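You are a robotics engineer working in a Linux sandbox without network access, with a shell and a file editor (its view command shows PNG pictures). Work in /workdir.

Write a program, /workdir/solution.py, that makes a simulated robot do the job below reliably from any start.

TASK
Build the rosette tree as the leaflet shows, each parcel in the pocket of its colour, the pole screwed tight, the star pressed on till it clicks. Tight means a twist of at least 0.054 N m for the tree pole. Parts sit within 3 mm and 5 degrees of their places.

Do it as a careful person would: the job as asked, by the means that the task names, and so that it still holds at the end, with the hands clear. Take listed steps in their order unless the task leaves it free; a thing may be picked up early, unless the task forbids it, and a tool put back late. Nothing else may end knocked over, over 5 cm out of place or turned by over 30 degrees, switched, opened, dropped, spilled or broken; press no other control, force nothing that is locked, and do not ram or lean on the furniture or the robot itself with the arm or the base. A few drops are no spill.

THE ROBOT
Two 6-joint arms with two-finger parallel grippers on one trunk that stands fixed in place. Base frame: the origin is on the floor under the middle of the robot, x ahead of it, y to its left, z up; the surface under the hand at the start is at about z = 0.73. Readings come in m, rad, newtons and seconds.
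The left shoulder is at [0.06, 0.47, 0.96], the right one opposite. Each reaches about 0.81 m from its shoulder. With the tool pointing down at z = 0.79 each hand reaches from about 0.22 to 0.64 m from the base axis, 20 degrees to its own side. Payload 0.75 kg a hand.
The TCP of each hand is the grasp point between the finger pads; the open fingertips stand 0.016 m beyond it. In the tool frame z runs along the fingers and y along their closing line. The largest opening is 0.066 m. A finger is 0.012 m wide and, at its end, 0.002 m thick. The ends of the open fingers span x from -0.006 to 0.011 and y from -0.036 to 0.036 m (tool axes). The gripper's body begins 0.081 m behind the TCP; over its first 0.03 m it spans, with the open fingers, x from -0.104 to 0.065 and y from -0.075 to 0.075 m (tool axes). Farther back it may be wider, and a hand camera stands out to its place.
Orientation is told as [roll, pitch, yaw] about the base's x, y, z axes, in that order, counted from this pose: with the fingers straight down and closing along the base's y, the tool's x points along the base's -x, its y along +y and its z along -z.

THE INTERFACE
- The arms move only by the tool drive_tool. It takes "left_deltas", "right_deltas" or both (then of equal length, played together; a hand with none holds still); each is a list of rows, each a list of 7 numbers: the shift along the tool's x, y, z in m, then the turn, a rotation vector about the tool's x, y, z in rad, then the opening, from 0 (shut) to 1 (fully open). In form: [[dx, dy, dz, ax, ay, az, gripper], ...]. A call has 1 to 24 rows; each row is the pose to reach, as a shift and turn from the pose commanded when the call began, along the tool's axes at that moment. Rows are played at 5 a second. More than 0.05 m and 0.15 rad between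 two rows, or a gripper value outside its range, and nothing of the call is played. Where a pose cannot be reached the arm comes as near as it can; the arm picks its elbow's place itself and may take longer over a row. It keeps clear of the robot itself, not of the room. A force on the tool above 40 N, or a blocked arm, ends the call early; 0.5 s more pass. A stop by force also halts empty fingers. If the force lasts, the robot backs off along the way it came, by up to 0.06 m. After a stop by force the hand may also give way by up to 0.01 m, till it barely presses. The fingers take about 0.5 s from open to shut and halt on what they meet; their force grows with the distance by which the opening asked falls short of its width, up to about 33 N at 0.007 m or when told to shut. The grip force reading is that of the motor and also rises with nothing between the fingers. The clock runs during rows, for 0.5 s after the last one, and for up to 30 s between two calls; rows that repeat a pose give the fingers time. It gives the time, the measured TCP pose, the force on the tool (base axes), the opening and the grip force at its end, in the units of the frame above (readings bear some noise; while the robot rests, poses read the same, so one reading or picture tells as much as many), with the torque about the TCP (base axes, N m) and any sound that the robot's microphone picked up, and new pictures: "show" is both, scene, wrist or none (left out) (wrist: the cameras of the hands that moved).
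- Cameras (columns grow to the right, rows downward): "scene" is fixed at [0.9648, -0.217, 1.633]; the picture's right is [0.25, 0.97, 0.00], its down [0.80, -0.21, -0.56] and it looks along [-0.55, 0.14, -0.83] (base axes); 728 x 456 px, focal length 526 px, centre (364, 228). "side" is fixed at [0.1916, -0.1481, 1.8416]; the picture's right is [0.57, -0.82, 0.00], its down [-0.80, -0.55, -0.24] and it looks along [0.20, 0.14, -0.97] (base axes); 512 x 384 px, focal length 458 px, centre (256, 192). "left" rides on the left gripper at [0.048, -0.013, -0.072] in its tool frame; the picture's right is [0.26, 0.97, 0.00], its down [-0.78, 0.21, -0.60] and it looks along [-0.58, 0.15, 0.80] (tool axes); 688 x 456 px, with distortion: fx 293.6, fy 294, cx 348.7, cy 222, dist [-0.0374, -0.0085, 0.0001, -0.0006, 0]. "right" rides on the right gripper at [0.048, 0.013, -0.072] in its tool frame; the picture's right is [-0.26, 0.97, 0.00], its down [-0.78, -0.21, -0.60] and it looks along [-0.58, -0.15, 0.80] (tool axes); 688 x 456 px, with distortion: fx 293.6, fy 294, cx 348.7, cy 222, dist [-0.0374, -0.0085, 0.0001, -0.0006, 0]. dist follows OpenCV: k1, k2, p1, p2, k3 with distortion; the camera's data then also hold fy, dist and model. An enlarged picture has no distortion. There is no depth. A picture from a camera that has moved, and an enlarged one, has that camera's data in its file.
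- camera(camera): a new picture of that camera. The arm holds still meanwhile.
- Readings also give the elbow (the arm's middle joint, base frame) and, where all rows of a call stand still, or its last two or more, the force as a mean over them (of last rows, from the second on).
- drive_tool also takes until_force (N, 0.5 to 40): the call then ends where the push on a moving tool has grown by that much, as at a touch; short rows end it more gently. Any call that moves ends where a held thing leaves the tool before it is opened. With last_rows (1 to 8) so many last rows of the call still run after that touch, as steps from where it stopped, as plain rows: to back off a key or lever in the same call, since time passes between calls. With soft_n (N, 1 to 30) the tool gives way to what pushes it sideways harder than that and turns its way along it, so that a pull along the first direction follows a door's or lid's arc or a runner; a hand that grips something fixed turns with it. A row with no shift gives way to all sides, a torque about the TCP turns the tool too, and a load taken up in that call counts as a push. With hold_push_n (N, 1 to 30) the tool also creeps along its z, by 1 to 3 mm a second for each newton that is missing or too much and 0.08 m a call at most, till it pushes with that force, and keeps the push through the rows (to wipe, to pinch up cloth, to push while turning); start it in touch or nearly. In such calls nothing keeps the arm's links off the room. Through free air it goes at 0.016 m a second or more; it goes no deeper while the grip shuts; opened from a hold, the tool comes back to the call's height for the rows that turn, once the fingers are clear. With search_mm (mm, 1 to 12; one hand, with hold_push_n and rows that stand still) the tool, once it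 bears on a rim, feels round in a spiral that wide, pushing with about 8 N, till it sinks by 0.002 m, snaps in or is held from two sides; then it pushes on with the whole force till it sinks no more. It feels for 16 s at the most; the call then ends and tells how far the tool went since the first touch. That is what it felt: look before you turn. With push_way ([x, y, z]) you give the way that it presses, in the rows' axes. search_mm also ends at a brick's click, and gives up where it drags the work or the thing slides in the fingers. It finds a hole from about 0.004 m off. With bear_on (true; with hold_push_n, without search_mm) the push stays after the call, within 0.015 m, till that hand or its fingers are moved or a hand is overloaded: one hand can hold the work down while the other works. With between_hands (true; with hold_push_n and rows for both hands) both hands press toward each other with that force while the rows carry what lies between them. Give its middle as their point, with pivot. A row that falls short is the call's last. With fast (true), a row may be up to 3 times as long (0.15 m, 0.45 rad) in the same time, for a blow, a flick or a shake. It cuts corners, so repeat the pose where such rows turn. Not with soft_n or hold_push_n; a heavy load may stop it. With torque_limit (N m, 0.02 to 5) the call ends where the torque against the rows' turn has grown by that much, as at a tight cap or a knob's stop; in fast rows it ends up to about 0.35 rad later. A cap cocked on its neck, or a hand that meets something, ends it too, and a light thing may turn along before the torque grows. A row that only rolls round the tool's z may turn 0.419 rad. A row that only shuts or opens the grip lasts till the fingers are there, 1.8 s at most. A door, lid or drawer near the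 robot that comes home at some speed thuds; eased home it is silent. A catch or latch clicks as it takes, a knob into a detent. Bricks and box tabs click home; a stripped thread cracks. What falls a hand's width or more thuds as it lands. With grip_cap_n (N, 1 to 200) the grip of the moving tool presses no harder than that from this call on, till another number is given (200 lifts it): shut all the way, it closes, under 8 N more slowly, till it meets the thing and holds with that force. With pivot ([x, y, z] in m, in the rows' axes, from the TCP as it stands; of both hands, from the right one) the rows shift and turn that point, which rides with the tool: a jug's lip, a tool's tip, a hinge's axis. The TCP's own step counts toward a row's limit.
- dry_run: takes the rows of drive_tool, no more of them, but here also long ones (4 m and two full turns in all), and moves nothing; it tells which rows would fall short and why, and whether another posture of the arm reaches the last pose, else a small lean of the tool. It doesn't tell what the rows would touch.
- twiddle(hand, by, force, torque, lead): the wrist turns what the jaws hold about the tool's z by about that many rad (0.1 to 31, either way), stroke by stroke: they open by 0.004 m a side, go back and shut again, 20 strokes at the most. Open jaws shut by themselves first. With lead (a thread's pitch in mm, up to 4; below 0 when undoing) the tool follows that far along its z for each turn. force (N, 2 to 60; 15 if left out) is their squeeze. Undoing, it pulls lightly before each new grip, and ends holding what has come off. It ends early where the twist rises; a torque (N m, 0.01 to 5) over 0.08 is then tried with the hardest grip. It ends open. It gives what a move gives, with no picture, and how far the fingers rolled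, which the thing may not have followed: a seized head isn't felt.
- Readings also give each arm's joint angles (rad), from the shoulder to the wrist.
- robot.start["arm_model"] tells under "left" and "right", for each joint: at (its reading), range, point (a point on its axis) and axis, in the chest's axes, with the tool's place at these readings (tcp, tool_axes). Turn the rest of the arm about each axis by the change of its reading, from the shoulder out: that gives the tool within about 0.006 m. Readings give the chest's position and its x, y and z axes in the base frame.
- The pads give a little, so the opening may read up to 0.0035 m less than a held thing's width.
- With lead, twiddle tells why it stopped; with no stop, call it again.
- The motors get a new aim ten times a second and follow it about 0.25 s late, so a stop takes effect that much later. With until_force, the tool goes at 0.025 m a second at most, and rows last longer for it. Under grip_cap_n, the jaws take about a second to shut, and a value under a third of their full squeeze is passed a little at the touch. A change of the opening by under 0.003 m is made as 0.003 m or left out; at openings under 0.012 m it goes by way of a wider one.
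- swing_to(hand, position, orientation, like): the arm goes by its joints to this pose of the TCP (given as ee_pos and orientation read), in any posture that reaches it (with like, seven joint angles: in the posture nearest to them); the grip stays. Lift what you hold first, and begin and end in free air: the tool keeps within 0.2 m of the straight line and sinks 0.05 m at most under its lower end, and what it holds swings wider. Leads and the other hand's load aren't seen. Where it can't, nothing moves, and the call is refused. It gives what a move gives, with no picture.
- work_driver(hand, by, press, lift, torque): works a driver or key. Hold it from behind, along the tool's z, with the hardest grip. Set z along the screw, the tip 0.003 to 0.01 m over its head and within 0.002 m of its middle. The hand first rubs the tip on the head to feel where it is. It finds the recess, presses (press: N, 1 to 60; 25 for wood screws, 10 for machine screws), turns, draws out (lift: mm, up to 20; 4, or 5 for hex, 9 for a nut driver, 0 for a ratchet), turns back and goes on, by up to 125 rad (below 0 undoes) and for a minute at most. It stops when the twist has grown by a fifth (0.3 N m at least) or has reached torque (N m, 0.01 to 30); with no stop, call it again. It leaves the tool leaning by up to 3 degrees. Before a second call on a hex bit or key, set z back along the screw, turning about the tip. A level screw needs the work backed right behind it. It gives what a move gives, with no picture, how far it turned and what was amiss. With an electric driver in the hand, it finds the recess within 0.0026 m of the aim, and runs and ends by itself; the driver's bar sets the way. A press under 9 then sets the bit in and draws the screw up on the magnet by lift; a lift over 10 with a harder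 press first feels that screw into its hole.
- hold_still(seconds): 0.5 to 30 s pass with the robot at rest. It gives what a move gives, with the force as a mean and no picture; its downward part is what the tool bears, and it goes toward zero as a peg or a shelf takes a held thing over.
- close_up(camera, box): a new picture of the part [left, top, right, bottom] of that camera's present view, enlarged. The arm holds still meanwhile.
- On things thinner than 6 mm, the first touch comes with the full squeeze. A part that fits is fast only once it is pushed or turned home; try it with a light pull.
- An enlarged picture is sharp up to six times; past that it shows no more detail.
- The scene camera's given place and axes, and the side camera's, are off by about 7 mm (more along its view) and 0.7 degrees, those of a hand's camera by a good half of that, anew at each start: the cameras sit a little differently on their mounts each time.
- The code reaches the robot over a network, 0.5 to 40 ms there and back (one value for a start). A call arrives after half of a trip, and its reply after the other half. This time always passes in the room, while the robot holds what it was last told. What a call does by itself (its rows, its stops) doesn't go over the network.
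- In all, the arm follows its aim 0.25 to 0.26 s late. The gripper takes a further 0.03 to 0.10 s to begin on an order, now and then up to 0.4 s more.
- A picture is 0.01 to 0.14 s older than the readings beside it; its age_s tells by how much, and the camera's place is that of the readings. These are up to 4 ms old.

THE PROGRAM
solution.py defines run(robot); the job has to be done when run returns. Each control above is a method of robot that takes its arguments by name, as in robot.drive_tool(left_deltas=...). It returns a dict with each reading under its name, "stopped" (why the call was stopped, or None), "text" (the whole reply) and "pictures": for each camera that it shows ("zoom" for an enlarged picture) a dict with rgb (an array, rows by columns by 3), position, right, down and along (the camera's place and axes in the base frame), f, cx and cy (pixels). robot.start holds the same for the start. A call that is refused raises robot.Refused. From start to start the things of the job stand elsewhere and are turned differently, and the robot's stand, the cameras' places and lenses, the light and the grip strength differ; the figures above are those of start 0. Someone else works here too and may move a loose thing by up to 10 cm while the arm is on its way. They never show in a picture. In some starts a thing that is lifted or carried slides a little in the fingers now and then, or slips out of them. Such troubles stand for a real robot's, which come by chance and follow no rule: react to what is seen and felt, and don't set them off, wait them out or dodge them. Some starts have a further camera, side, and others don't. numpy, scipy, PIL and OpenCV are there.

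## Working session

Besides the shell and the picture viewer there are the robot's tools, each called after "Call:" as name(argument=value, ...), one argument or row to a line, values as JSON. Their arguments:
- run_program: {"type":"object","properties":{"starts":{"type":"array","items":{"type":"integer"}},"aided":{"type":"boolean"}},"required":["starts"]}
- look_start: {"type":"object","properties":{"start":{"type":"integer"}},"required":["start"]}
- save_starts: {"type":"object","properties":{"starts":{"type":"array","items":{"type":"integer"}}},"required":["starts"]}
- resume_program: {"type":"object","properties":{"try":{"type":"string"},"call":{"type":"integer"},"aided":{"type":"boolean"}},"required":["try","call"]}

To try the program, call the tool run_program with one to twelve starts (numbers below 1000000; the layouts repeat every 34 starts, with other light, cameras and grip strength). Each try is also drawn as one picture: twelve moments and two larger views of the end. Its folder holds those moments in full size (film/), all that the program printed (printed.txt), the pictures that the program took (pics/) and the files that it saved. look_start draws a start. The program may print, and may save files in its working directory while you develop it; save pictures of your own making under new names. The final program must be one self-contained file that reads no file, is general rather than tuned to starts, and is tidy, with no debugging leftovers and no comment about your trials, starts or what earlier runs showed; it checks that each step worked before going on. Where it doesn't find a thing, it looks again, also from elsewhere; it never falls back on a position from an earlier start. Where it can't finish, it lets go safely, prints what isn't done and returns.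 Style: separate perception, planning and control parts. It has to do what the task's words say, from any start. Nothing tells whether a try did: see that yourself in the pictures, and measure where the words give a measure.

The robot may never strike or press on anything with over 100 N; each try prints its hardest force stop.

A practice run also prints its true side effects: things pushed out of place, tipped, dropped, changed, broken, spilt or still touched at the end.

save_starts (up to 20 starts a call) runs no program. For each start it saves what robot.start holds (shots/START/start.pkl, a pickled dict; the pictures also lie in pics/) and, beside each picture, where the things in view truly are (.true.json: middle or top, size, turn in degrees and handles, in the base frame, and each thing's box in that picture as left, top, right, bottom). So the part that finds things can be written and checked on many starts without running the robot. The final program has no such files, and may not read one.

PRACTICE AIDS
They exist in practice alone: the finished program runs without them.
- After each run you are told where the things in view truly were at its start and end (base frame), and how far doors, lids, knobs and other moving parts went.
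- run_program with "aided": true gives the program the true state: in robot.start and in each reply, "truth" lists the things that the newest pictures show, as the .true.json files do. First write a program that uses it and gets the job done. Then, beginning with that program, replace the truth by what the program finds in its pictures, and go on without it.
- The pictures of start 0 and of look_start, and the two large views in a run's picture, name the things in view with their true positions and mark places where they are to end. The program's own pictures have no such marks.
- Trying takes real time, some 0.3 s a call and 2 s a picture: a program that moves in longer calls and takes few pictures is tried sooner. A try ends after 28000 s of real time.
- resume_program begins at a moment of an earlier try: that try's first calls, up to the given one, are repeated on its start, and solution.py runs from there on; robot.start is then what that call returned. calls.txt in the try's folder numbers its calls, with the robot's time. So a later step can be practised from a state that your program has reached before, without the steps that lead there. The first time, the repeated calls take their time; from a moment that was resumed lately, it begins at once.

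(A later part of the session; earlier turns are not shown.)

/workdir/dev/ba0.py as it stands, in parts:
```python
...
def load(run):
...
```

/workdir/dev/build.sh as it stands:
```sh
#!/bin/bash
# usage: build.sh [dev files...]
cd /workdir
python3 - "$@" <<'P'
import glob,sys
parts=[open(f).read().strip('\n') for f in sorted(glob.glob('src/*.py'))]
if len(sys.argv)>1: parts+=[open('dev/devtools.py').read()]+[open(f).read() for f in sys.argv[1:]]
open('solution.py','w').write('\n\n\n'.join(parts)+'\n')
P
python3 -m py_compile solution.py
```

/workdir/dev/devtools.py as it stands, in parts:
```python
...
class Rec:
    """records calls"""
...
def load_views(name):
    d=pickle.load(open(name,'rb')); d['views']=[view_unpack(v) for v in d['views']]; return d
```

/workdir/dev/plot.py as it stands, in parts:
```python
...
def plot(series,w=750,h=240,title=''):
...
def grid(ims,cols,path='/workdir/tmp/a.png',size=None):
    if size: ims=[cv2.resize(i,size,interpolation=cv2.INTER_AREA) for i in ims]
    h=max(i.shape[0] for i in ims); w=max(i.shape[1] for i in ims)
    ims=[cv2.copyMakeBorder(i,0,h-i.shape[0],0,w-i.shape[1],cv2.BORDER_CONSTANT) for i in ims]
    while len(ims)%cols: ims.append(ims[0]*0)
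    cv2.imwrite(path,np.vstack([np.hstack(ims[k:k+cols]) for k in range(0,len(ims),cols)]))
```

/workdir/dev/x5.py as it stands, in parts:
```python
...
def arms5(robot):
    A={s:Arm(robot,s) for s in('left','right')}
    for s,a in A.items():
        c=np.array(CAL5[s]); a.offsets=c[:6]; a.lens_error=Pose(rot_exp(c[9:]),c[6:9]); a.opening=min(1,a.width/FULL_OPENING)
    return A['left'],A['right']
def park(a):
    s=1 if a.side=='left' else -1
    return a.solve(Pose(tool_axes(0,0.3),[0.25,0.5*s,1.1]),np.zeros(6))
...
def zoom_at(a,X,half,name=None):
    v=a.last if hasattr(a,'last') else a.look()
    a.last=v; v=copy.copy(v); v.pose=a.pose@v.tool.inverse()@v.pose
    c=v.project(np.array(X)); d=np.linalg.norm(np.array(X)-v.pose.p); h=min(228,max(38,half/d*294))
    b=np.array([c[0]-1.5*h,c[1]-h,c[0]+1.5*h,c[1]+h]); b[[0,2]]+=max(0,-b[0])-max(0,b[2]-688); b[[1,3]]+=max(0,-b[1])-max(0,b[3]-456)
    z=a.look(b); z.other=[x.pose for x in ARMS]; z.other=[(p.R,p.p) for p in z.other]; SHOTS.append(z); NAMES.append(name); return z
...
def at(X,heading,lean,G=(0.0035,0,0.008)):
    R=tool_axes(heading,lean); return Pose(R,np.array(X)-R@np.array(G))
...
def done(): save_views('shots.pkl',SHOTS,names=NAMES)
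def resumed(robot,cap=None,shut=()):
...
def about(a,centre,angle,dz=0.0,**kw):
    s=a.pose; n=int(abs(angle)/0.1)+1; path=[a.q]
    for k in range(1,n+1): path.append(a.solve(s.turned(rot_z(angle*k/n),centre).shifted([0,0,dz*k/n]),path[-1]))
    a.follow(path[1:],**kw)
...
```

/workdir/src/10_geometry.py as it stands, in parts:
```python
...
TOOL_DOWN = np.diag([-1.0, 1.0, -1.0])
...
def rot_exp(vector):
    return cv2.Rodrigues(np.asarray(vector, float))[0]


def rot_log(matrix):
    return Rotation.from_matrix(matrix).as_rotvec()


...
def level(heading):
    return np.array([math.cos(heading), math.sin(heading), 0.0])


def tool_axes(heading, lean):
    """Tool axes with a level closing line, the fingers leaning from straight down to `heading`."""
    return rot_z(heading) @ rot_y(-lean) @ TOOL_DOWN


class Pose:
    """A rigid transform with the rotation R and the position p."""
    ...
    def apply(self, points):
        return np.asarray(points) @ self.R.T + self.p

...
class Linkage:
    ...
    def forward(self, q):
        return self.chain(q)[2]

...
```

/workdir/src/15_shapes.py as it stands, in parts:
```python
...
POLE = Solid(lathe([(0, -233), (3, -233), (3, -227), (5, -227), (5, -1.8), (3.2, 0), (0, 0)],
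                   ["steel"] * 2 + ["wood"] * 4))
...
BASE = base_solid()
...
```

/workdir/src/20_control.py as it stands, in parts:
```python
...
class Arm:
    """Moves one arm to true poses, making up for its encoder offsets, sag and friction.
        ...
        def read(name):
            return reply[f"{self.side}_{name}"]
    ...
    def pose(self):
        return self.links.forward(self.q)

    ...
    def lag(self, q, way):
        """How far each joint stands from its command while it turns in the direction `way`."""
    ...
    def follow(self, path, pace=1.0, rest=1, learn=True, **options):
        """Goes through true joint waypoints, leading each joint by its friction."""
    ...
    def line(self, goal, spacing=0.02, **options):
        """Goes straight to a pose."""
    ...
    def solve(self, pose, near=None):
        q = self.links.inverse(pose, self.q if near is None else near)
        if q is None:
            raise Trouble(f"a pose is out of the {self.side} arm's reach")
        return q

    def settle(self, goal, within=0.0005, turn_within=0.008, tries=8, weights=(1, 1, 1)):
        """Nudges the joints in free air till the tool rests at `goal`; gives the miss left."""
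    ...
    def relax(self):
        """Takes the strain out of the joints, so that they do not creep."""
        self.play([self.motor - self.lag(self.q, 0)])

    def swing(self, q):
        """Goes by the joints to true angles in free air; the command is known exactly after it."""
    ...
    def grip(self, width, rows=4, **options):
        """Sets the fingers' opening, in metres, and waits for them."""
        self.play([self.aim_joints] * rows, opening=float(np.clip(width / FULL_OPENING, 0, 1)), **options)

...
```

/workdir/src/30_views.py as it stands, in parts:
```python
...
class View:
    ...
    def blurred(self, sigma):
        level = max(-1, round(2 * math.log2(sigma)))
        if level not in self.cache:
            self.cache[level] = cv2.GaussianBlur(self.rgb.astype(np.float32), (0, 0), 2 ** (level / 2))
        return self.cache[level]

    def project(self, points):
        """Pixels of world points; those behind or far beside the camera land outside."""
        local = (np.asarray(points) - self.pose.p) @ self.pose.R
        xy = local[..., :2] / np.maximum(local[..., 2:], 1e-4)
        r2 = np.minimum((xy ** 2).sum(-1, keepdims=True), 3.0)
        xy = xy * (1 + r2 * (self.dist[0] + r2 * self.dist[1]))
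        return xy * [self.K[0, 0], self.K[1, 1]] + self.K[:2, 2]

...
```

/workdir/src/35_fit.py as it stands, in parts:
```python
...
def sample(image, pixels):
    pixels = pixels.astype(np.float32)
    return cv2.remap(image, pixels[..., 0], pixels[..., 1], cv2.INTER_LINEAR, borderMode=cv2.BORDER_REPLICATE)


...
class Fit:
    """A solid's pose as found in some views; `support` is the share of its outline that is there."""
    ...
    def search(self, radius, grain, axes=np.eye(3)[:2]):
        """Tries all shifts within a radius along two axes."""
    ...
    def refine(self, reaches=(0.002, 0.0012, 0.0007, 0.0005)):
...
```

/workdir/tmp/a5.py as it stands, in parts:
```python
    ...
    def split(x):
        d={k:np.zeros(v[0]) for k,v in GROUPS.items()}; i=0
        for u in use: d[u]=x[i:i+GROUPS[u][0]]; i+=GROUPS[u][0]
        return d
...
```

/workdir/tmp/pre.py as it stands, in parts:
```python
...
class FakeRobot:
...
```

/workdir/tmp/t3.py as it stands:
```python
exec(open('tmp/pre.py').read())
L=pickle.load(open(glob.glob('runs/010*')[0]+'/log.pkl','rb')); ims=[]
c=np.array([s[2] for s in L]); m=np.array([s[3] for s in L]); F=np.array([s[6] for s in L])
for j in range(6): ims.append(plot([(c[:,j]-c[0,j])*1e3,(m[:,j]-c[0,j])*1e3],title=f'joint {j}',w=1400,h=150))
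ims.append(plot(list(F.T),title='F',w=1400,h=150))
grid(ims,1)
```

View /workdir/tmp/a.png

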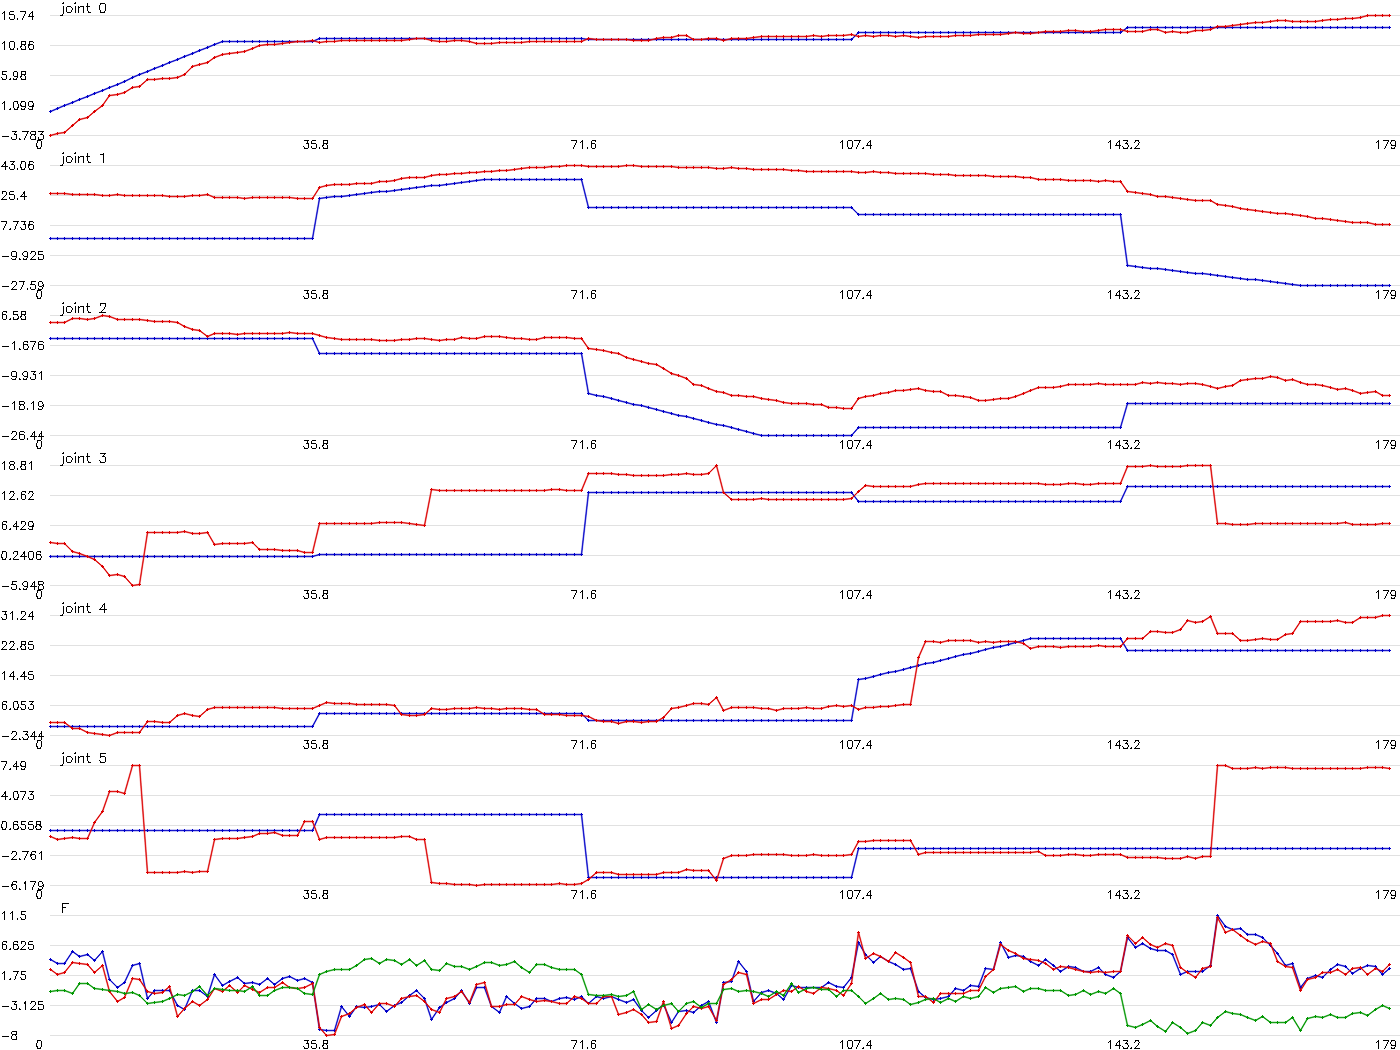

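```bash
cd /workdir && cat > dev/e8.py <<'E'
def run(robot):
    global ARMS
    robot=Rec(robot); l,r=ARMS=arms5(robot)
    l.swing(park(l)); r.swing(r.solve(Pose(tool_axes(0.6,0.5),[0.46,-0.1,0.85])))
    log=[]
    for j,way in((0,1),(1,1),(2,-1),(4,1),(1,-1),(0,-1),(2,1),(4,-1),(3,1)):
        c=r.motor-r.lag(r.q,0); w=np.eye(6)[j]*way
        for k in range(22):
            if k==3: c[j]=(r.motor-r.lag(r.q,w))[j]
            if 3<k<12: c=c+w*0.001
            if k==16: c[j]=(r.motor-r.lag(r.q,w))[j]+0.01*way
            if k==19: c=r.motor-r.lag(r.q,0)
            r.swing(c+r.offsets); log.append((j,way,c.copy(),r.motor.copy(),r.reply['right_ee_pos'],r.reply['t'],r.force))
    pickle.dump(log,open('log.pkl','wb'))
E
dev/build.sh dev/x5.py dev/e8.py; sed -i 's/010/011/' tmp/t3.py
```

```text
(no output)
```

Call:
run_program(
  starts=[5],
)

```text
start 5: the program ran to its end; ended at 149 s after 200 calls; force stops 0; side effects: none; picture: runs/011_start5/film.png
truly, at the start (base frame, m): red toy parcel middle [0.36, -0.136, 0.751], turned 157.0 degrees; blue toy parcel middle [0.276, 0.049, 0.751], turned -32.0 degrees; red toy parcel middle [0.569, -0.052, 0.751], turned -116.0 degrees; blue toy parcel middle [0.545, -0.234, 0.751], turned 135.0 degrees; tree trunk middle [0.567, 0.004, 0.764], turned -104.0 degrees; giant green rosette middle [0.532, 0.202, 0.751], turned -90.0 degrees; red spacer bead middle [0.443, 0.367, 0.735], turned 123.0 degrees; huge cream rosette middle [0.571, -0.416, 0.749], turned -99.0 degrees; red spacer bead middle [0.367, 0.095, 0.744], turned 81.0 degrees; large green rosette middle [0.442, -0.217, 0.75], turned -90.0 degrees; red spacer bead middle [0.251, 0.173, 0.744], turned -5.0 degrees; medium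 cream rosette middle [0.442, 0.09, 0.75], turned -90.0 degrees; red spacer bead middle [0.256, -0.035, 0.744], turned -129.0 degrees; small green rosette middle [0.395, -0.4, 0.75], turned 68.0 degrees; red spacer bead middle [0.302, -0.008, 0.744], turned -50.0 degrees; little cream rosette middle [0.328, 0.219, 0.749], turned 49.0 degrees
truly, at the end (base frame, m): red toy parcel middle [0.36, -0.136, 0.751], turned 157.0 degrees; blue toy parcel middle [0.276, 0.049, 0.751], turned -32.0 degrees; red toy parcel middle [0.569, -0.052, 0.751], turned -116.0 degrees; blue toy parcel middle [0.545, -0.234, 0.751], turned 135.0 degrees; tree trunk middle [0.567, 0.004, 0.764], turned -104.0 degrees; giant green rosette middle [0.532, 0.202, 0.751], turned -90.0 degrees; red spacer bead middle [0.443, 0.367, 0.735], turned 123.0 degrees; huge cream rosette middle [0.571, -0.416, 0.749], turned -99.0 degrees; red spacer bead middle [0.367, 0.095, 0.744], turned 81.0 degrees; large green rosette middle [0.442, -0.217, 0.75], turned -90.0 degrees; red spacer bead middle [0.251, 0.173, 0.744], turned -5.0 degrees; medium cream rosette middle [0.442, 0.09, 0.75], turned -90.0 degrees; red spacer bead middle [0.256, -0.035, 0.744], turned -129.0 degrees; small green rosette middle [0.395, -0.4, 0.75], turned 68.0 degrees; red spacer bead middle [0.302, -0.008, 0.744], turned -50.0 degrees; little cream rosette middle [0.328, 0.219, 0.749], turned 49.0 degrees
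```

```bash
cd /workdir && python3 tmp/t3.py
```

```text
(no output)
```

View /workdir/tmp/a.png

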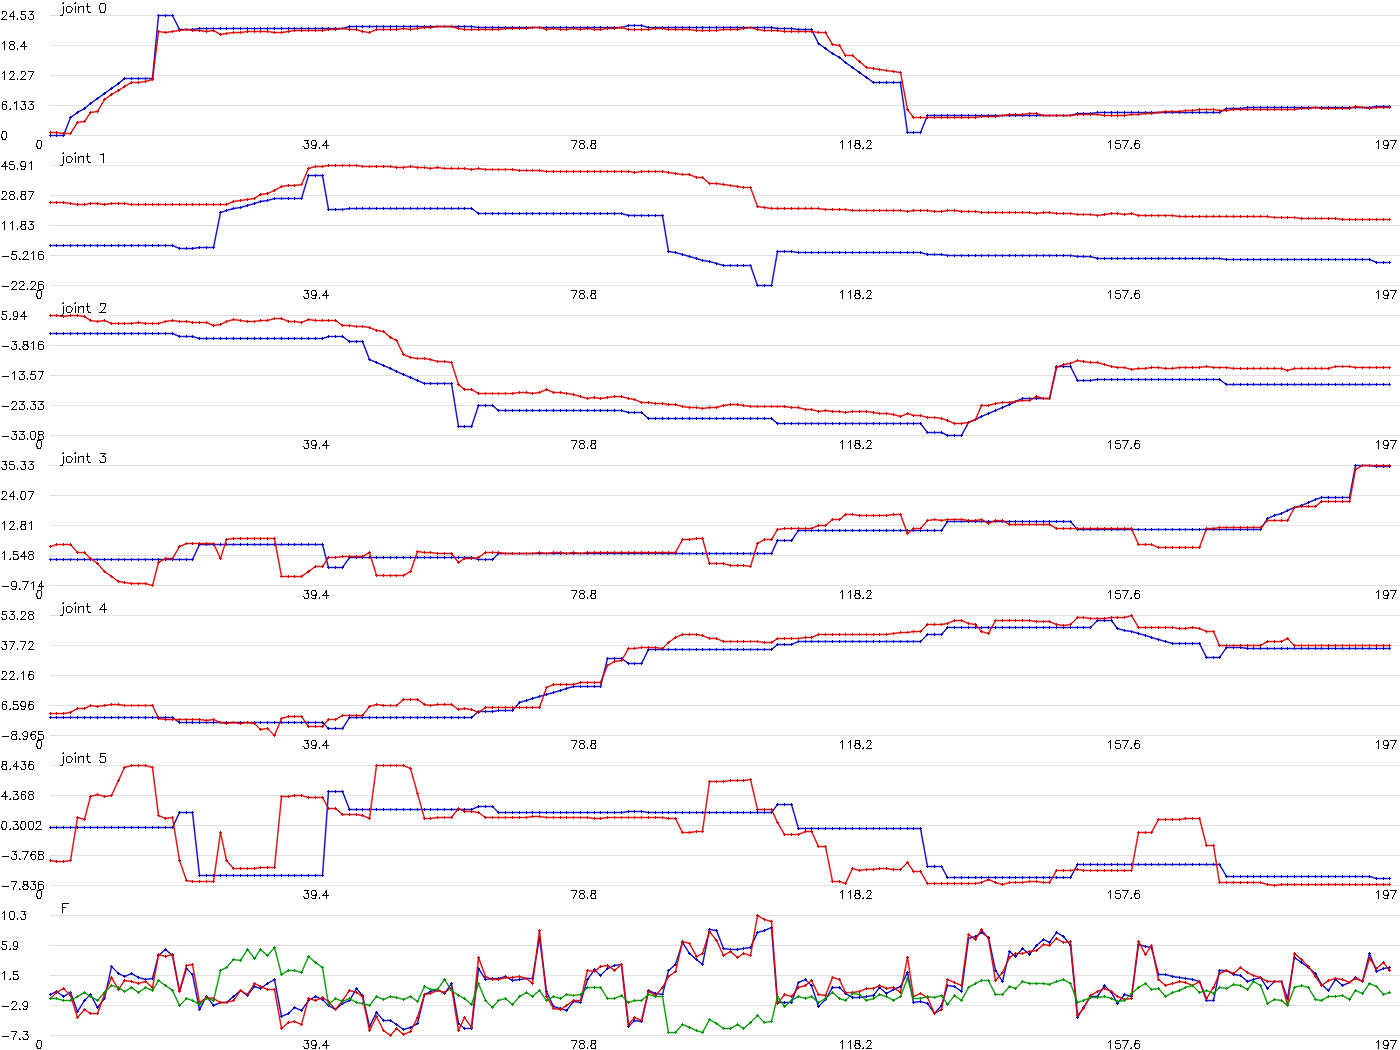

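```bash
cd /workdir && cat > tmp/t3.py <<'E'
exec(open('tmp/pre.py').read())
a=Arm(FakeRobot(5),'right'); ims=[]
for run in('010','011'):
    L=pickle.load(open(glob.glob(f'runs/{run}*')[0]+'/log.pkl','rb'))
    def rpy(q): return Rotation.from_matrix(a.links.forward(q).R@TOOL_DOWN).as_euler('xyz')*1e3
    c=np.array([rpy(s[2]) for s in L]); m=[]
    for s in L:
        q=s[3].copy(); q[1:3]=s[2][1:3]; m.append(rpy(q))
    m=np.array(m)
    for j in range(3): ims.append(plot([c[:,j],m[:,j]],title=f'rpy {j}',w=1400,h=170))
grid(ims,1)
E
python3 tmp/t3.py
```

```text
(no output)
```

View /workdir/tmp/a.png

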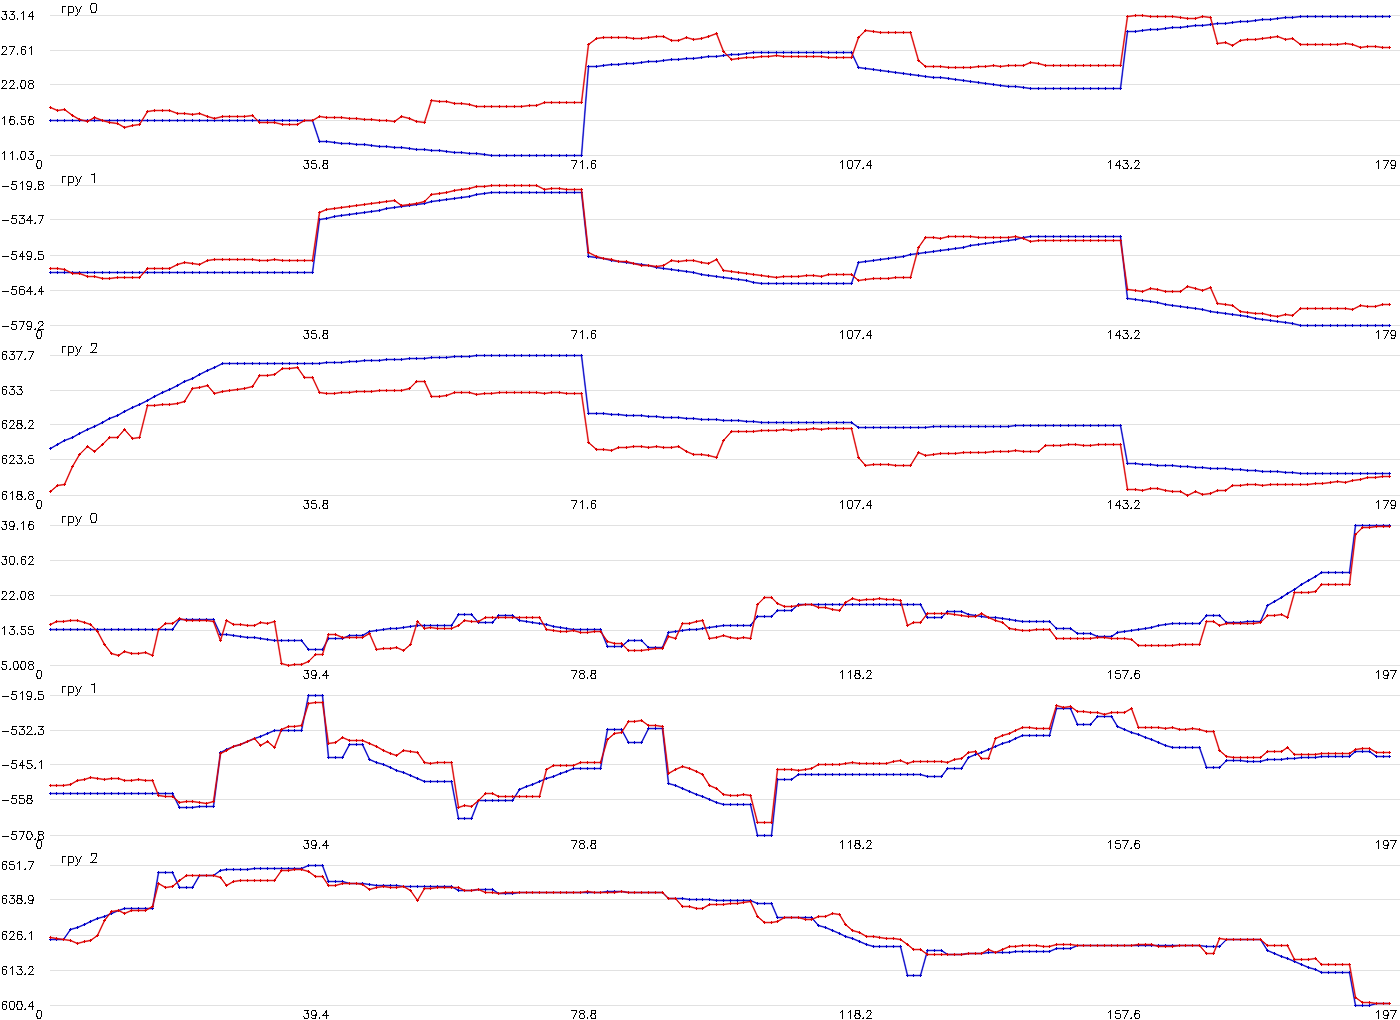

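```bash
cd /workdir && cat > dev/e7.py <<'E'
def run(robot):
    robot,l,r=resumed(robot,shut=['right'])
    H=np.array([0.4716,-0.0652,0.7598]); T=H+[0.0,0,0.123]; G=np.array([0.0035,0,0.008])
    R=rot_exp([0.0077,-0.0066,0])@r.pose.R
    def P(dz): return Pose(R,T+[0,0,dz]-R@G)
    def snap(n):
        zoom_at(l,H+[0,0,0.008],0.012,n); print(n,((r.pose.apply(G)-T)*1e3).round(1),r.force,r.reply['right_ft_torque'],[x for x in r.reply['text'].split('\n') if not x.startswith(('left','right','chest','t:'))])
    r.line(P(0.002)); print(r.settle(P(0.002))); snap('hover')
    for dz in (-0.002,-0.005):
        r.line(P(dz),rest=2); snap('down%g'%dz)
    about(r,H,0.6,dz=-0.001,pace=0.5); snap('ccw')
    for k in range(4):
        about(r,H,-0.35,dz=-0.001,pace=0.5); snap('cw%d'%k)
    done()
E
dev/build.sh dev/x5.py dev/e7.py
```

```text
(no output)
```

Call:
resume_program(
  try="008_start5",
  call=38,
)

```text
start 5: the program ran to its end; ended at 59 s after 25 calls; force stops 0; side effects: tr pole is still touched; picture: runs/012_start5/film.png
truly, at the start (base frame, m): red toy parcel middle [0.36, -0.136, 0.751], turned 157.0 degrees; blue toy parcel middle [0.276, 0.049, 0.751], turned -32.0 degrees; red toy parcel middle [0.569, -0.052, 0.751], turned -116.0 degrees; blue toy parcel middle [0.545, -0.234, 0.751], turned 135.0 degrees; tree trunk middle [0.567, 0.004, 0.764], turned -104.0 degrees; giant green rosette middle [0.532, 0.202, 0.751], turned -90.0 degrees; red spacer bead middle [0.443, 0.367, 0.735], turned 123.0 degrees; huge cream rosette middle [0.571, -0.416, 0.749], turned -99.0 degrees; red spacer bead middle [0.367, 0.095, 0.744], turned 81.0 degrees; large green rosette middle [0.442, -0.217, 0.75], turned -90.0 degrees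; red spacer bead middle [0.251, 0.173, 0.744], turned -5.0 degrees; medium cream rosette middle [0.442, 0.09, 0.75], turned -90.0 degrees; red spacer bead middle [0.256, -0.035, 0.744], turned -129.0 degrees; small green rosette middle [0.395, -0.4, 0.75], turned 68.0 degrees; red spacer bead middle [0.302, -0.008, 0.744], turned -50.0 degrees; little cream rosette middle [0.328, 0.219, 0.749], turned 49.0 degrees
truly, at the end (base frame, m): red toy parcel middle [0.36, -0.136, 0.751], turned 157.0 degrees; blue toy parcel middle [0.276, 0.049, 0.751], turned -32.0 degrees; red toy parcel middle [0.569, -0.052, 0.751], turned -116.0 degrees; blue toy parcel middle [0.545, -0.234, 0.751], turned 135.0 degrees; tree trunk middle [0.567, 0.004, 0.764], turned -104.0 degrees; giant green rosette middle [0.532, 0.202, 0.751], turned -90.0 degrees; red spacer bead middle [0.443, 0.367, 0.735], turned 123.0 degrees; huge cream rosette middle [0.571, -0.417, 0.749], turned -99.0 degrees; red spacer bead middle [0.367, 0.095, 0.744], turned 81.0 degrees; large green rosette middle [0.442, -0.217, 0.75], turned -90.0 degrees; red spacer bead middle [0.251, 0.173, 0.744], turned -5.0 degrees; medium cream rosette middle [0.442, 0.09, 0.75], turned -90.0 degrees; red spacer bead middle [0.256, -0.035, 0.744], turned -129.0 degrees; small green rosette middle [0.395, -0.4, 0.75], turned 68.0 degrees; red spacer bead middle [0.302, -0.008, 0.744], turned -50.0 degrees; little cream rosette middle [0.328, 0.219, 0.749], turned 49.0 degrees
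0.0003699691063659238
hover [-0.2  0.3  2.1] [ 2.1  2.1 -0.7] [-0.07, 0.11, 0.03] []
down-0.002 [ 0.8 -1.   1.3] [-2.6 -3.2  5. ] [0.05, -0.15, 0.03] []
down-0.005 [-0.1 -0.5 -4.3] [-5.4 -5.   6.5] [-0.16, 0.3, -0.04] []
ccw [-0.6 -0.5 -4.5] [-10.5  -5.3   6. ] [0.02, 0.02, -0.16] []
cw0 [ 0.1 -0.5 -4.6] [ 9.   4.6 -9.5] [0.15, -0.14, 0.14] []
cw1 [-0.1 -0.9 -4.4] [-3.5 -5.5  6.2] [-0.14, 0.23, 0.1] []
cw2 [ 0.3 -1.6 -4.8] [-3.5 -9.1  7.6] [-0.05, 0.19, 0.17] []
cw3 [ 0.  -1.7 -4.5] [ -3.2 -11.6   7. ] [0.03, 0.12, 0.27] []
```

```bash
cd /workdir && cat > tmp/show.py <<'E'
exec(open('tmp/pre.py').read())
# usage: show.py run cols scale crop [names...]
run=sorted(glob.glob('runs/*'))[-1] if sys.argv[1]=='last' else glob.glob(f'runs/{int(sys.argv[1]):03d}_*')[0]; cols=int(sys.argv[2]); sc=float(sys.argv[3]); cr=float(sys.argv[4])
d=load_views(run+'/shots.pkl'); ims=[]
for n,v in zip(d['names'],d['views']):
    if len(sys.argv)>5 and not any(n==a or (a.endswith('*') and n.startswith(a[:-1])) for a in sys.argv[5:]): continue
    im=v.rgb[::-1,::-1,::-1]; h,w=im.shape[:2]; a,b=int(h*(1-cr)/2),int(w*(1-cr)/2); im=im[a:h-a,b:w-b]
    im=cv2.resize(np.ascontiguousarray(im),None,fx=sc,fy=sc,interpolation=cv2.INTER_AREA); cv2.putText(im,str(n),(4,14),0,0.5,(0,255,255)); ims.append(im)
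grid(ims,cols)
E
python3 tmp/show.py last 4 1.3 0.35
```

```text
(no output)
```

View /workdir/tmp/a.png

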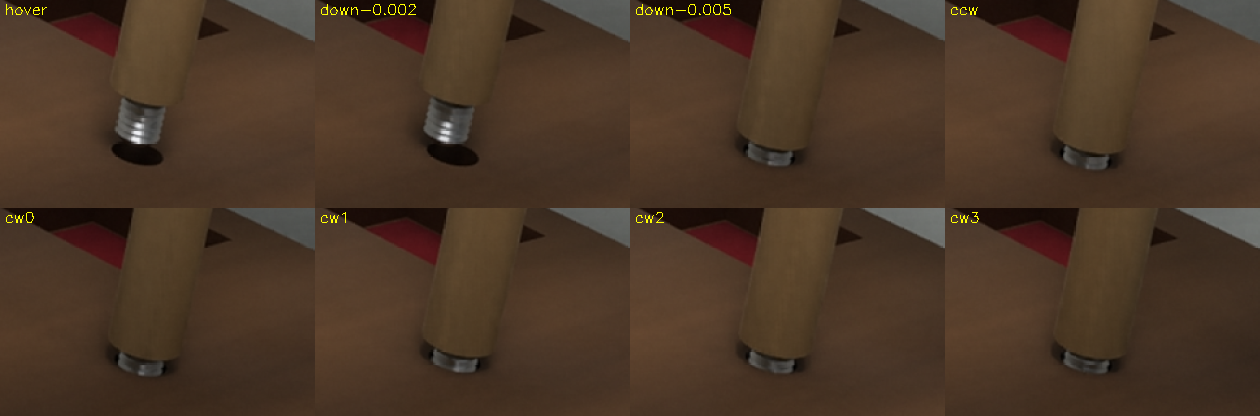

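```bash
cd /workdir && tail -1 runs/012_start5/calls.txt; cat > dev/e7.py <<'E'
def run(robot):
    robot,l,r=resumed(robot,shut=['right'])
    H=np.array([0.4716,-0.0655,0.7598]); T=H+[0.0,0,0.118]; G=np.array([0.0035,0,0.008])
    def odd(): return [x for x in r.reply['text'].split('\n') if not x.startswith(('left','right','chest','t:'))]
    def snap(n):
        zoom_at(l,H+[0,0,0.008],0.012,n); print(n,((r.pose.apply(G)-T)*1e3).round(1),r.width,r.reply['right_grasp_force'],odd())
    for k in range(14):
        r.grip(0.022,rows=3)
        if k==0: zoom_at(l,H+[0,0,0.13],0.14,'wide')
        n=12; path=[r.q]
        for h in np.linspace(0.0,1.4,n): path.append(r.solve(at(T,h,1.4),path[-1]))
        r.follow(path[1:]); r.settle(at(T,1.4,1.4),0.001,tries=3)
        r.grip(0,rows=7,grip_cap_n=8)
        about(r,H,-1.4,dz=-0.001,pace=1); snap('s%d'%k)
    r.grip(0.022,rows=3); snap('end')
    r.line(at(T-0.04*level(0),0,1.4))
    done()
E
dev/build.sh dev/x5.py dev/e7.py
```

```text
63 59.4 s close_up
```

Call:
resume_program(
  try="012_start5",
  call=63,
)

```text
start 5: the program ran to its end; ended at 266 s after 102 calls; force stops 0; side effects: none; picture: runs/013_start5/film.png
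truly, at the start (base frame, m): red toy parcel middle [0.36, -0.136, 0.751], turned 157.0 degrees; blue toy parcel middle [0.276, 0.049, 0.751], turned -32.0 degrees; red toy parcel middle [0.569, -0.052, 0.751], turned -116.0 degrees; blue toy parcel middle [0.545, -0.234, 0.751], turned 135.0 degrees; tree trunk middle [0.567, 0.004, 0.764], turned -104.0 degrees; giant green rosette middle [0.532, 0.202, 0.751], turned -90.0 degrees; red spacer bead middle [0.443, 0.367, 0.735], turned 123.0 degrees; huge cream rosette middle [0.571, -0.416, 0.749], turned -99.0 degrees; red spacer bead middle [0.367, 0.095, 0.744], turned 81.0 degrees; large green rosette middle [0.442, -0.217, 0.75], turned -90.0 degrees; red spacer bead middle [0.251, 0.173, 0.744], turned -5.0 degrees; medium cream rosette middle [0.442, 0.09, 0.75], turned -90.0 degrees; red spacer bead middle [0.256, -0.035, 0.744], turned -129.0 degrees; small green rosette middle [0.395, -0.4, 0.75], turned 68.0 degrees; red spacer bead middle [0.302, -0.008, 0.744], turned -50.0 degrees; little cream rosette middle [0.328, 0.219, 0.749], turned 49.0 degrees
truly, at the end (base frame, m): red toy parcel middle [0.36, -0.136, 0.751], turned 157.0 degrees; blue toy parcel middle [0.276, 0.049, 0.751], turned -33.0 degrees; red toy parcel middle [0.569, -0.052, 0.751], turned -116.0 degrees; blue toy parcel middle [0.545, -0.234, 0.751], turned 135.0 degrees; tree trunk middle [0.567, 0.004, 0.764], turned -104.0 degrees; giant green rosette middle [0.532, 0.202, 0.751], turned -90.0 degrees; red spacer bead middle [0.443, 0.367, 0.735], turned 123.0 degrees; huge cream rosette middle [0.571, -0.417, 0.749], turned -100.0 degrees; red spacer bead middle [0.367, 0.095, 0.744], turned 81.0 degrees; large green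 rosette middle [0.442, -0.217, 0.75], turned -90.0 degrees; red spacer bead middle [0.251, 0.173, 0.744], turned -5.0 degrees; medium cream rosette middle [0.442, 0.09, 0.75], turned -90.0 degrees; red spacer bead middle [0.256, -0.035, 0.744], turned -129.0 degrees; small green rosette middle [0.395, -0.4, 0.75], turned 68.0 degrees; red spacer bead middle [0.302, -0.008, 0.744], turned -50.0 degrees; little cream rosette middle [0.328, 0.219, 0.749], turned 49.0 degrees
s0 [ 0.7 -1.5  0.1] 0.0089 15.3 []
s1 [ 0.9 -1.5  0.2] 0.0089 13.9 []
s2 [ 1.1 -1.4 -0.9] 0.0086 14.0 []
s3 [ 0.7 -1.3 -2.8] 0.0089 15.0 []
s4 [ 0.6 -1.  -1.4] 0.0089 14.4 []
s5 [ 1.5 -1.1  1.2] 0.0089 14.3 []
s6 [ 0.8 -1.1  1.2] 0.0089 9.4 []
s7 [ 1.2 -1.4  1.9] 0.0089 12.0 []
s8 [ 0.7 -1.1 -0.3] 0.0089 14.0 []
s9 [ 0.8 -0.9 -1.7] 0.0089 13.9 []
s10 [ 0.8 -0.5  0.1] 0.0092 9.8 []
s11 [ 0.3 -0.7 -1.5] 0.0089 12.0 []
s12 [ 0.1 -0.8 -0.5] 0.0089 11.9 []
s13 [-0.9 -0.5 -1.3] 0.0089 14.1 []
end [-3.   1.  -2.9] 0.0218 0.0 []
```

```bash
cd /workdir && python3 tmp/show.py last 6 1.1 0.3
```

```text
(no output)
```

View /workdir/tmp/a.png

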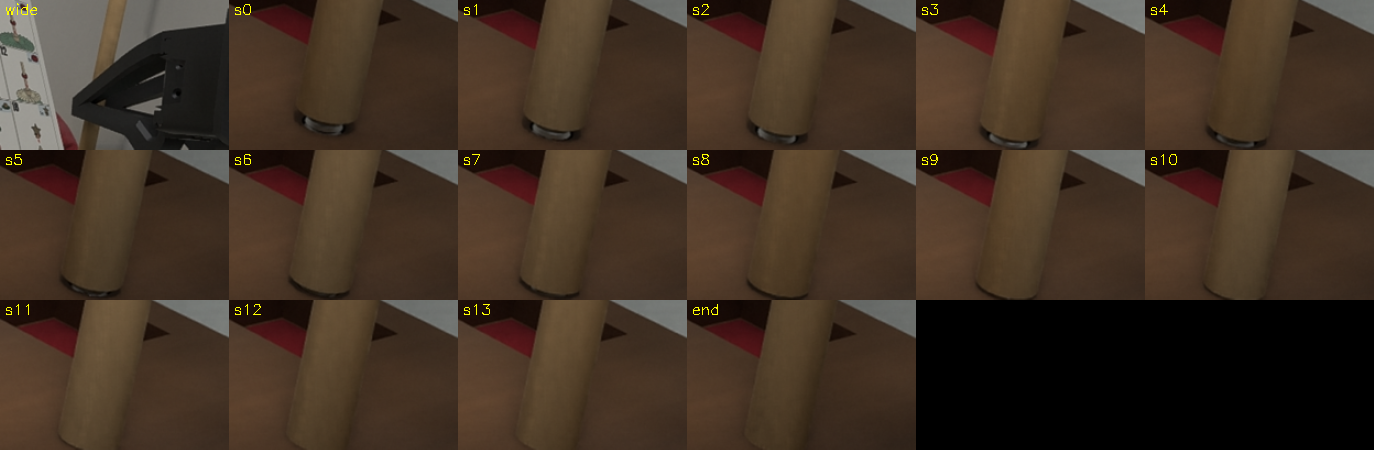

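```bash
cd /workdir && tail -1 runs/013_start5/calls.txt; cat >> dev/x5.py <<'E'
def odd(r): return [x for x in r.reply['text'].split('\n') if not x.startswith(('left_','right_','chest','t:','right joints','left joints'))]
E
cat > dev/e7.py <<'E'
def run(robot):
    robot,l,r=resumed(robot)
    H=np.array([0.4716,-0.0655,0.7598]); T=H+[0.0,0,0.118]; G=np.array([0.0035,0,0.008])
    r.line(at(T,0,1.4))
    for k,cap in enumerate((8,8,14,14,20,20,26,26,200,200,200,0)):
        r.grip(0.03,rows=3)
        n=12; path=[r.q]
        for h in np.linspace(0.0 if k==0 else 0.6,1.2,n): path.append(r.solve(at(T,h,1.4),path[-1]))
        r.follow(path[1:]); r.settle(at(T,1.2,1.4),0.001,tries=3); r.relax()
        zoom_at(r,T-[0,0,0.012],0.01,'r%d'%k); zoom_at(l,H+[0,0,0.008],0.012,'l%d'%k)
        if not cap: break
        r.grip(0,rows=7,grip_cap_n=cap); f0=r.reply['right_grasp_force']
        about(r,H,-0.6,pace=1); print(k,cap,f0,r.reply['right_grasp_force'],r.width,r.reply['right_ft_torque'],odd(r))
    r.line(at(T-0.04*level(1.2),1.2,1.4))
    done()
E
dev/build.sh dev/x5.py dev/e7.py
```

```text
165 266.3 s drive_tool
```

Call:
resume_program(
  try="013_start5",
  call=165,
)

```text
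start 5: the program ran to its end; ended at 402 s after 101 calls; force stops 0; side effects: none; picture: runs/014_start5/film.png
truly, at the start (base frame, m): red toy parcel middle [0.36, -0.136, 0.751], turned 157.0 degrees; blue toy parcel middle [0.276, 0.049, 0.751], turned -32.0 degrees; red toy parcel middle [0.569, -0.052, 0.751], turned -116.0 degrees; blue toy parcel middle [0.545, -0.234, 0.751], turned 135.0 degrees; tree trunk middle [0.567, 0.004, 0.764], turned -104.0 degrees; giant green rosette middle [0.532, 0.202, 0.751], turned -90.0 degrees; red spacer bead middle [0.443, 0.367, 0.735], turned 123.0 degrees; huge cream rosette middle [0.571, -0.416, 0.749], turned -99.0 degrees; red spacer bead middle [0.367, 0.095, 0.744], turned 81.0 degrees; large green rosette middle [0.442, -0.217, 0.75], turned -90.0 degrees; red spacer bead middle [0.251, 0.173, 0.744], turned -5.0 degrees; medium cream rosette middle [0.442, 0.09, 0.75], turned -90.0 degrees; red spacer bead middle [0.256, -0.035, 0.744], turned -129.0 degrees; small green rosette middle [0.395, -0.4, 0.75], turned 68.0 degrees; red spacer bead middle [0.302, -0.008, 0.744], turned -50.0 degrees; little cream rosette middle [0.328, 0.219, 0.749], turned 49.0 degrees
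truly, at the end (base frame, m): red toy parcel middle [0.36, -0.136, 0.751], turned 157.0 degrees; blue toy parcel middle [0.276, 0.049, 0.751], turned -33.0 degrees; red toy parcel middle [0.569, -0.052, 0.751], turned -116.0 degrees; blue toy parcel middle [0.545, -0.234, 0.751], turned 135.0 degrees; tree trunk middle [0.567, 0.004, 0.764], turned -104.0 degrees; giant green rosette middle [0.532, 0.202, 0.751], turned -90.0 degrees; red spacer bead middle [0.443, 0.367, 0.735], turned 123.0 degrees; huge cream rosette middle [0.571, -0.417, 0.749], turned -100.0 degrees; red spacer bead middle [0.367, 0.095, 0.744], turned 81.0 degrees; large green rosette middle [0.442, -0.217, 0.75], turned -90.0 degrees; medium cream rosette middle [0.442, 0.09, 0.75], turned -90.0 degrees; red spacer bead middle [0.256, -0.035, 0.744], turned -129.0 degrees; small green rosette middle [0.395, -0.4, 0.75], turned 68.0 degrees; red spacer bead middle [0.302, -0.008, 0.744], turned -50.0 degrees; little cream rosette middle [0.328, 0.219, 0.749], turned 49.0 degrees; red spacer bead middle [0.581, -0.107, 0.744], turned -154.0 degrees
0 8 17.1 17.2 0.0086 [-0.13, 0.26, 0.2] []
1 8 5.6 5.3 0.0092 [-0.13, 0.23, 0.17] []
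2 14 12.4 14.1 0.0089 [-0.11, 0.32, 0.16] []
3 14 15.3 14.1 0.0089 [-0.13, 0.31, 0.23] []
4 20 18.7 19.0 0.0086 [-0.16, 0.28, 0.16] []
5 20 20.3 19.6 0.0086 [-0.14, 0.31, 0.21] []
6 26 26.0 25.5 0.0086 [-0.17, 0.29, 0.2] []
7 26 24.4 24.6 0.0083 [-0.23, 0.26, 0.17] []
8 200 28.8 28.5 0.0086 [-0.23, 0.28, 0.16] []
9 200 29.2 28.9 0.0086 [-0.15, 0.26, 0.2] []
10 200 29.1 29.4 0.0086 [-0.17, 0.29, 0.22] []
```

```bash
cd /workdir && cat > tmp/t3.py <<'E'
exec(open('tmp/pre.py').read())
d=load_views(sorted(glob.glob('runs/*'))[-1]+'/shots.pkl'); ims=[]
for n,v in zip(d['names'],d['views']):
    if n[0]=='l':
        f=Fit(BASE,[v],Pose(None,[.472,-.0655,.7598]),[.003,.003,.001,.01,.01,.03],0.002).refine((0.002,0.001,0.0007)); print(n,(f.pose.p*1e3).round(1),np.degrees(rot_log(f.pose.R)).round(2)); continue
    f=Fit(POLE,[v],Pose(None,[.4716,-.0655,.987]),[.003,.003,.001,.003,.003,.03],0.001).search(0.003,0.0003).refine()
    a=1.2+np.pi+np.linspace(-1.2,1.2,110); z=np.linspace(0.878,0.852,230)-f.pose.p[2]
    P=f.pose.apply(np.stack(np.broadcast_arrays(0.005*np.cos(a)[None],0.005*np.sin(a)[None],z[:,None]),-1))
    im=np.log(sample(v.blurred(1.5),v.project(P)).mean(2)); im=cv2.GaussianBlur(im,(0,0),1,sigmaY=4); im=im-cv2.GaussianBlur(im,(0,0),8)
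    ims.append(cv2.cvtColor(np.clip(128+im*2500,0,255).astype(np.uint8),cv2.COLOR_GRAY2BGR))
grid([cv2.copyMakeBorder(i,0,0,0,5,0) for i in ims],12)
E
python3 tmp/t3.py
```

```text
l0 [472.2 -65.2 759.6] [ 0.15  0.18 -1.27]
l1 [472.4 -65.4 759.6] [ 0.17  0.2  -1.49]
l2 [472.3 -65.5 759.6] [ 0.17  0.2  -1.45]
l3 [472.1 -65.5 759.5] [ 0.18  0.2  -1.42]
l4 [472.  -65.5 759.5] [ 0.17  0.19 -1.39]
l5 [471.9 -65.4 759.5] [ 0.18  0.19 -1.38]
l6 [471.9 -65.4 759.5] [ 0.17  0.19 -1.36]
l7 [471.9 -65.5 759.5] [ 0.17  0.19 -1.49]
l8 [472.2 -65.3 759.6] [ 0.18  0.19 -1.72]
l9 [472.2 -65.3 759.5] [ 0.17  0.19 -1.74]
l10 [472.  -65.3 759.5] [ 0.18  0.19 -1.79]
l11 [471.8 -65.2 759.7] [ 0.17  0.19 -1.81]
```

View /workdir/tmp/a.png

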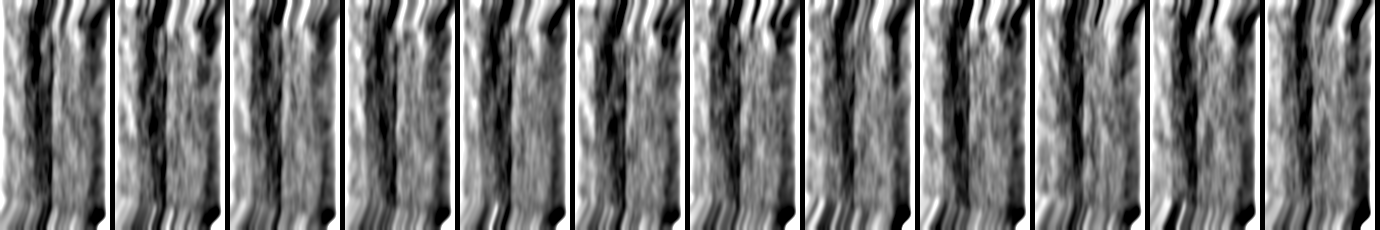

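```bash
cd /workdir && cat > dev/e7.py <<'E'
def run(robot):
    robot,l,r=resumed(robot)
    H=np.array([0.4716,-0.0655,0.7598]); T=H+[0.0,0,0.118]; G=np.array([0.0035,0,0.003])
    r.line(at(T,0,1.4,G))
    for k,(cap,lim) in enumerate(((0,0.02),(0,0.06),(0,0.15),(6,0.02),(6,0.06),(14,0.06),(14,0.1),(24,0.06),(24,0.1),(24,0.15),(24,0.2),(200,0.3))):
        r.grip(0.03,rows=3); path=[r.q]
        for h in np.linspace(0.0 if k==0 else 0.5,1.2,12): path.append(r.solve(at(T,h,1.4,G),path[-1]))
        r.follow(path[1:]); r.settle(at(T,1.2,1.4,G),0.001,tries=3); r.relax()
        if cap: r.grip(0,rows=7,grip_cap_n=cap)
        try: about(r,H,-0.7,pace=0.5,torque_limit=lim)
        except Trouble as e: r.swing(r.q-r.lag(r.q,0))
        R=r.pose.R; print(k,cap,lim,r.reply['right_grasp_force'],r.width,round(math.atan2(R[1,2],R[0,2]),2))
    done()
E
dev/build.sh dev/x5.py dev/e7.py
```

```text
(no output)
```

Call:
resume_program(
  try="013_start5",
  call=165,
  aided=true,
)

```text
start 5: the program ran to its end; ended at 446 s after 82 calls; force stops 0; side effects: tr pole is still touched; picture: runs/015_start5/film.png
truly, at the start (base frame, m): red toy parcel middle [0.36, -0.136, 0.751], turned 157.0 degrees; blue toy parcel middle [0.276, 0.049, 0.751], turned -32.0 degrees; red toy parcel middle [0.569, -0.052, 0.751], turned -116.0 degrees; blue toy parcel middle [0.545, -0.234, 0.751], turned 135.0 degrees; tree trunk middle [0.567, 0.004, 0.764], turned -104.0 degrees; giant green rosette middle [0.532, 0.202, 0.751], turned -90.0 degrees; red spacer bead middle [0.443, 0.367, 0.735], turned 123.0 degrees; huge cream rosette middle [0.571, -0.416, 0.749], turned -99.0 degrees; red spacer bead middle [0.367, 0.095, 0.744], turned 81.0 degrees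; large green rosette middle [0.442, -0.217, 0.75], turned -90.0 degrees; red spacer bead middle [0.251, 0.173, 0.744], turned -5.0 degrees; medium cream rosette middle [0.442, 0.09, 0.75], turned -90.0 degrees; red spacer bead middle [0.256, -0.035, 0.744], turned -129.0 degrees; small green rosette middle [0.395, -0.4, 0.75], turned 68.0 degrees; red spacer bead middle [0.302, -0.008, 0.744], turned -50.0 degrees; little cream rosette middle [0.328, 0.219, 0.749], turned 49.0 degrees
truly, at the end (base frame, m): red toy parcel middle [0.36, -0.136, 0.751], turned 157.0 degrees; blue toy parcel middle [0.276, 0.049, 0.751], turned -32.0 degrees; red toy parcel middle [0.569, -0.052, 0.751], turned -116.0 degrees; blue toy parcel middle [0.545, -0.234, 0.751], turned 135.0 degrees; tree trunk middle [0.567, 0.004, 0.764], turned -104.0 degrees; giant green rosette middle [0.532, 0.202, 0.751], turned -90.0 degrees; red spacer bead middle [0.443, 0.367, 0.735], turned 123.0 degrees; huge cream rosette middle [0.571, -0.417, 0.749], turned -100.0 degrees; red spacer bead middle [0.367, 0.095, 0.744], turned 81.0 degrees; large green rosette middle [0.442, -0.217, 0.75], turned -90.0 degrees; red spacer bead middle [0.251, 0.173, 0.744], turned -5.0 degrees; medium cream rosette middle [0.442, 0.09, 0.75], turned -90.0 degrees; red spacer bead middle [0.256, -0.035, 0.744], turned -129.0 degrees; small green rosette middle [0.395, -0.4, 0.75], turned 68.0 degrees; red spacer bead middle [0.302, -0.008, 0.744], turned -50.0 degrees; little cream rosette middle [0.328, 0.219, 0.749], turned 49.0 degrees
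0 0 0.02 0.0 0.03 0.5
1 0 0.06 0.1 0.03 0.5
2 0 0.15 0.1 0.03 0.5
3 6 0.02 16.6 0.0063 0.5
4 6 0.06 21.1 0.0059 0.76
5 14 0.06 15.3 0.0059 0.5
6 14 0.1 14.5 0.0059 0.5
7 24 0.06 27.5 0.0059 0.51
8 24 0.1 24.4 0.0059 0.5
9 24 0.15 27.7 0.0059 0.5
10 24 0.2 25.8 0.0059 0.5
11 200 0.3 28.9 0.0059 0.5
```

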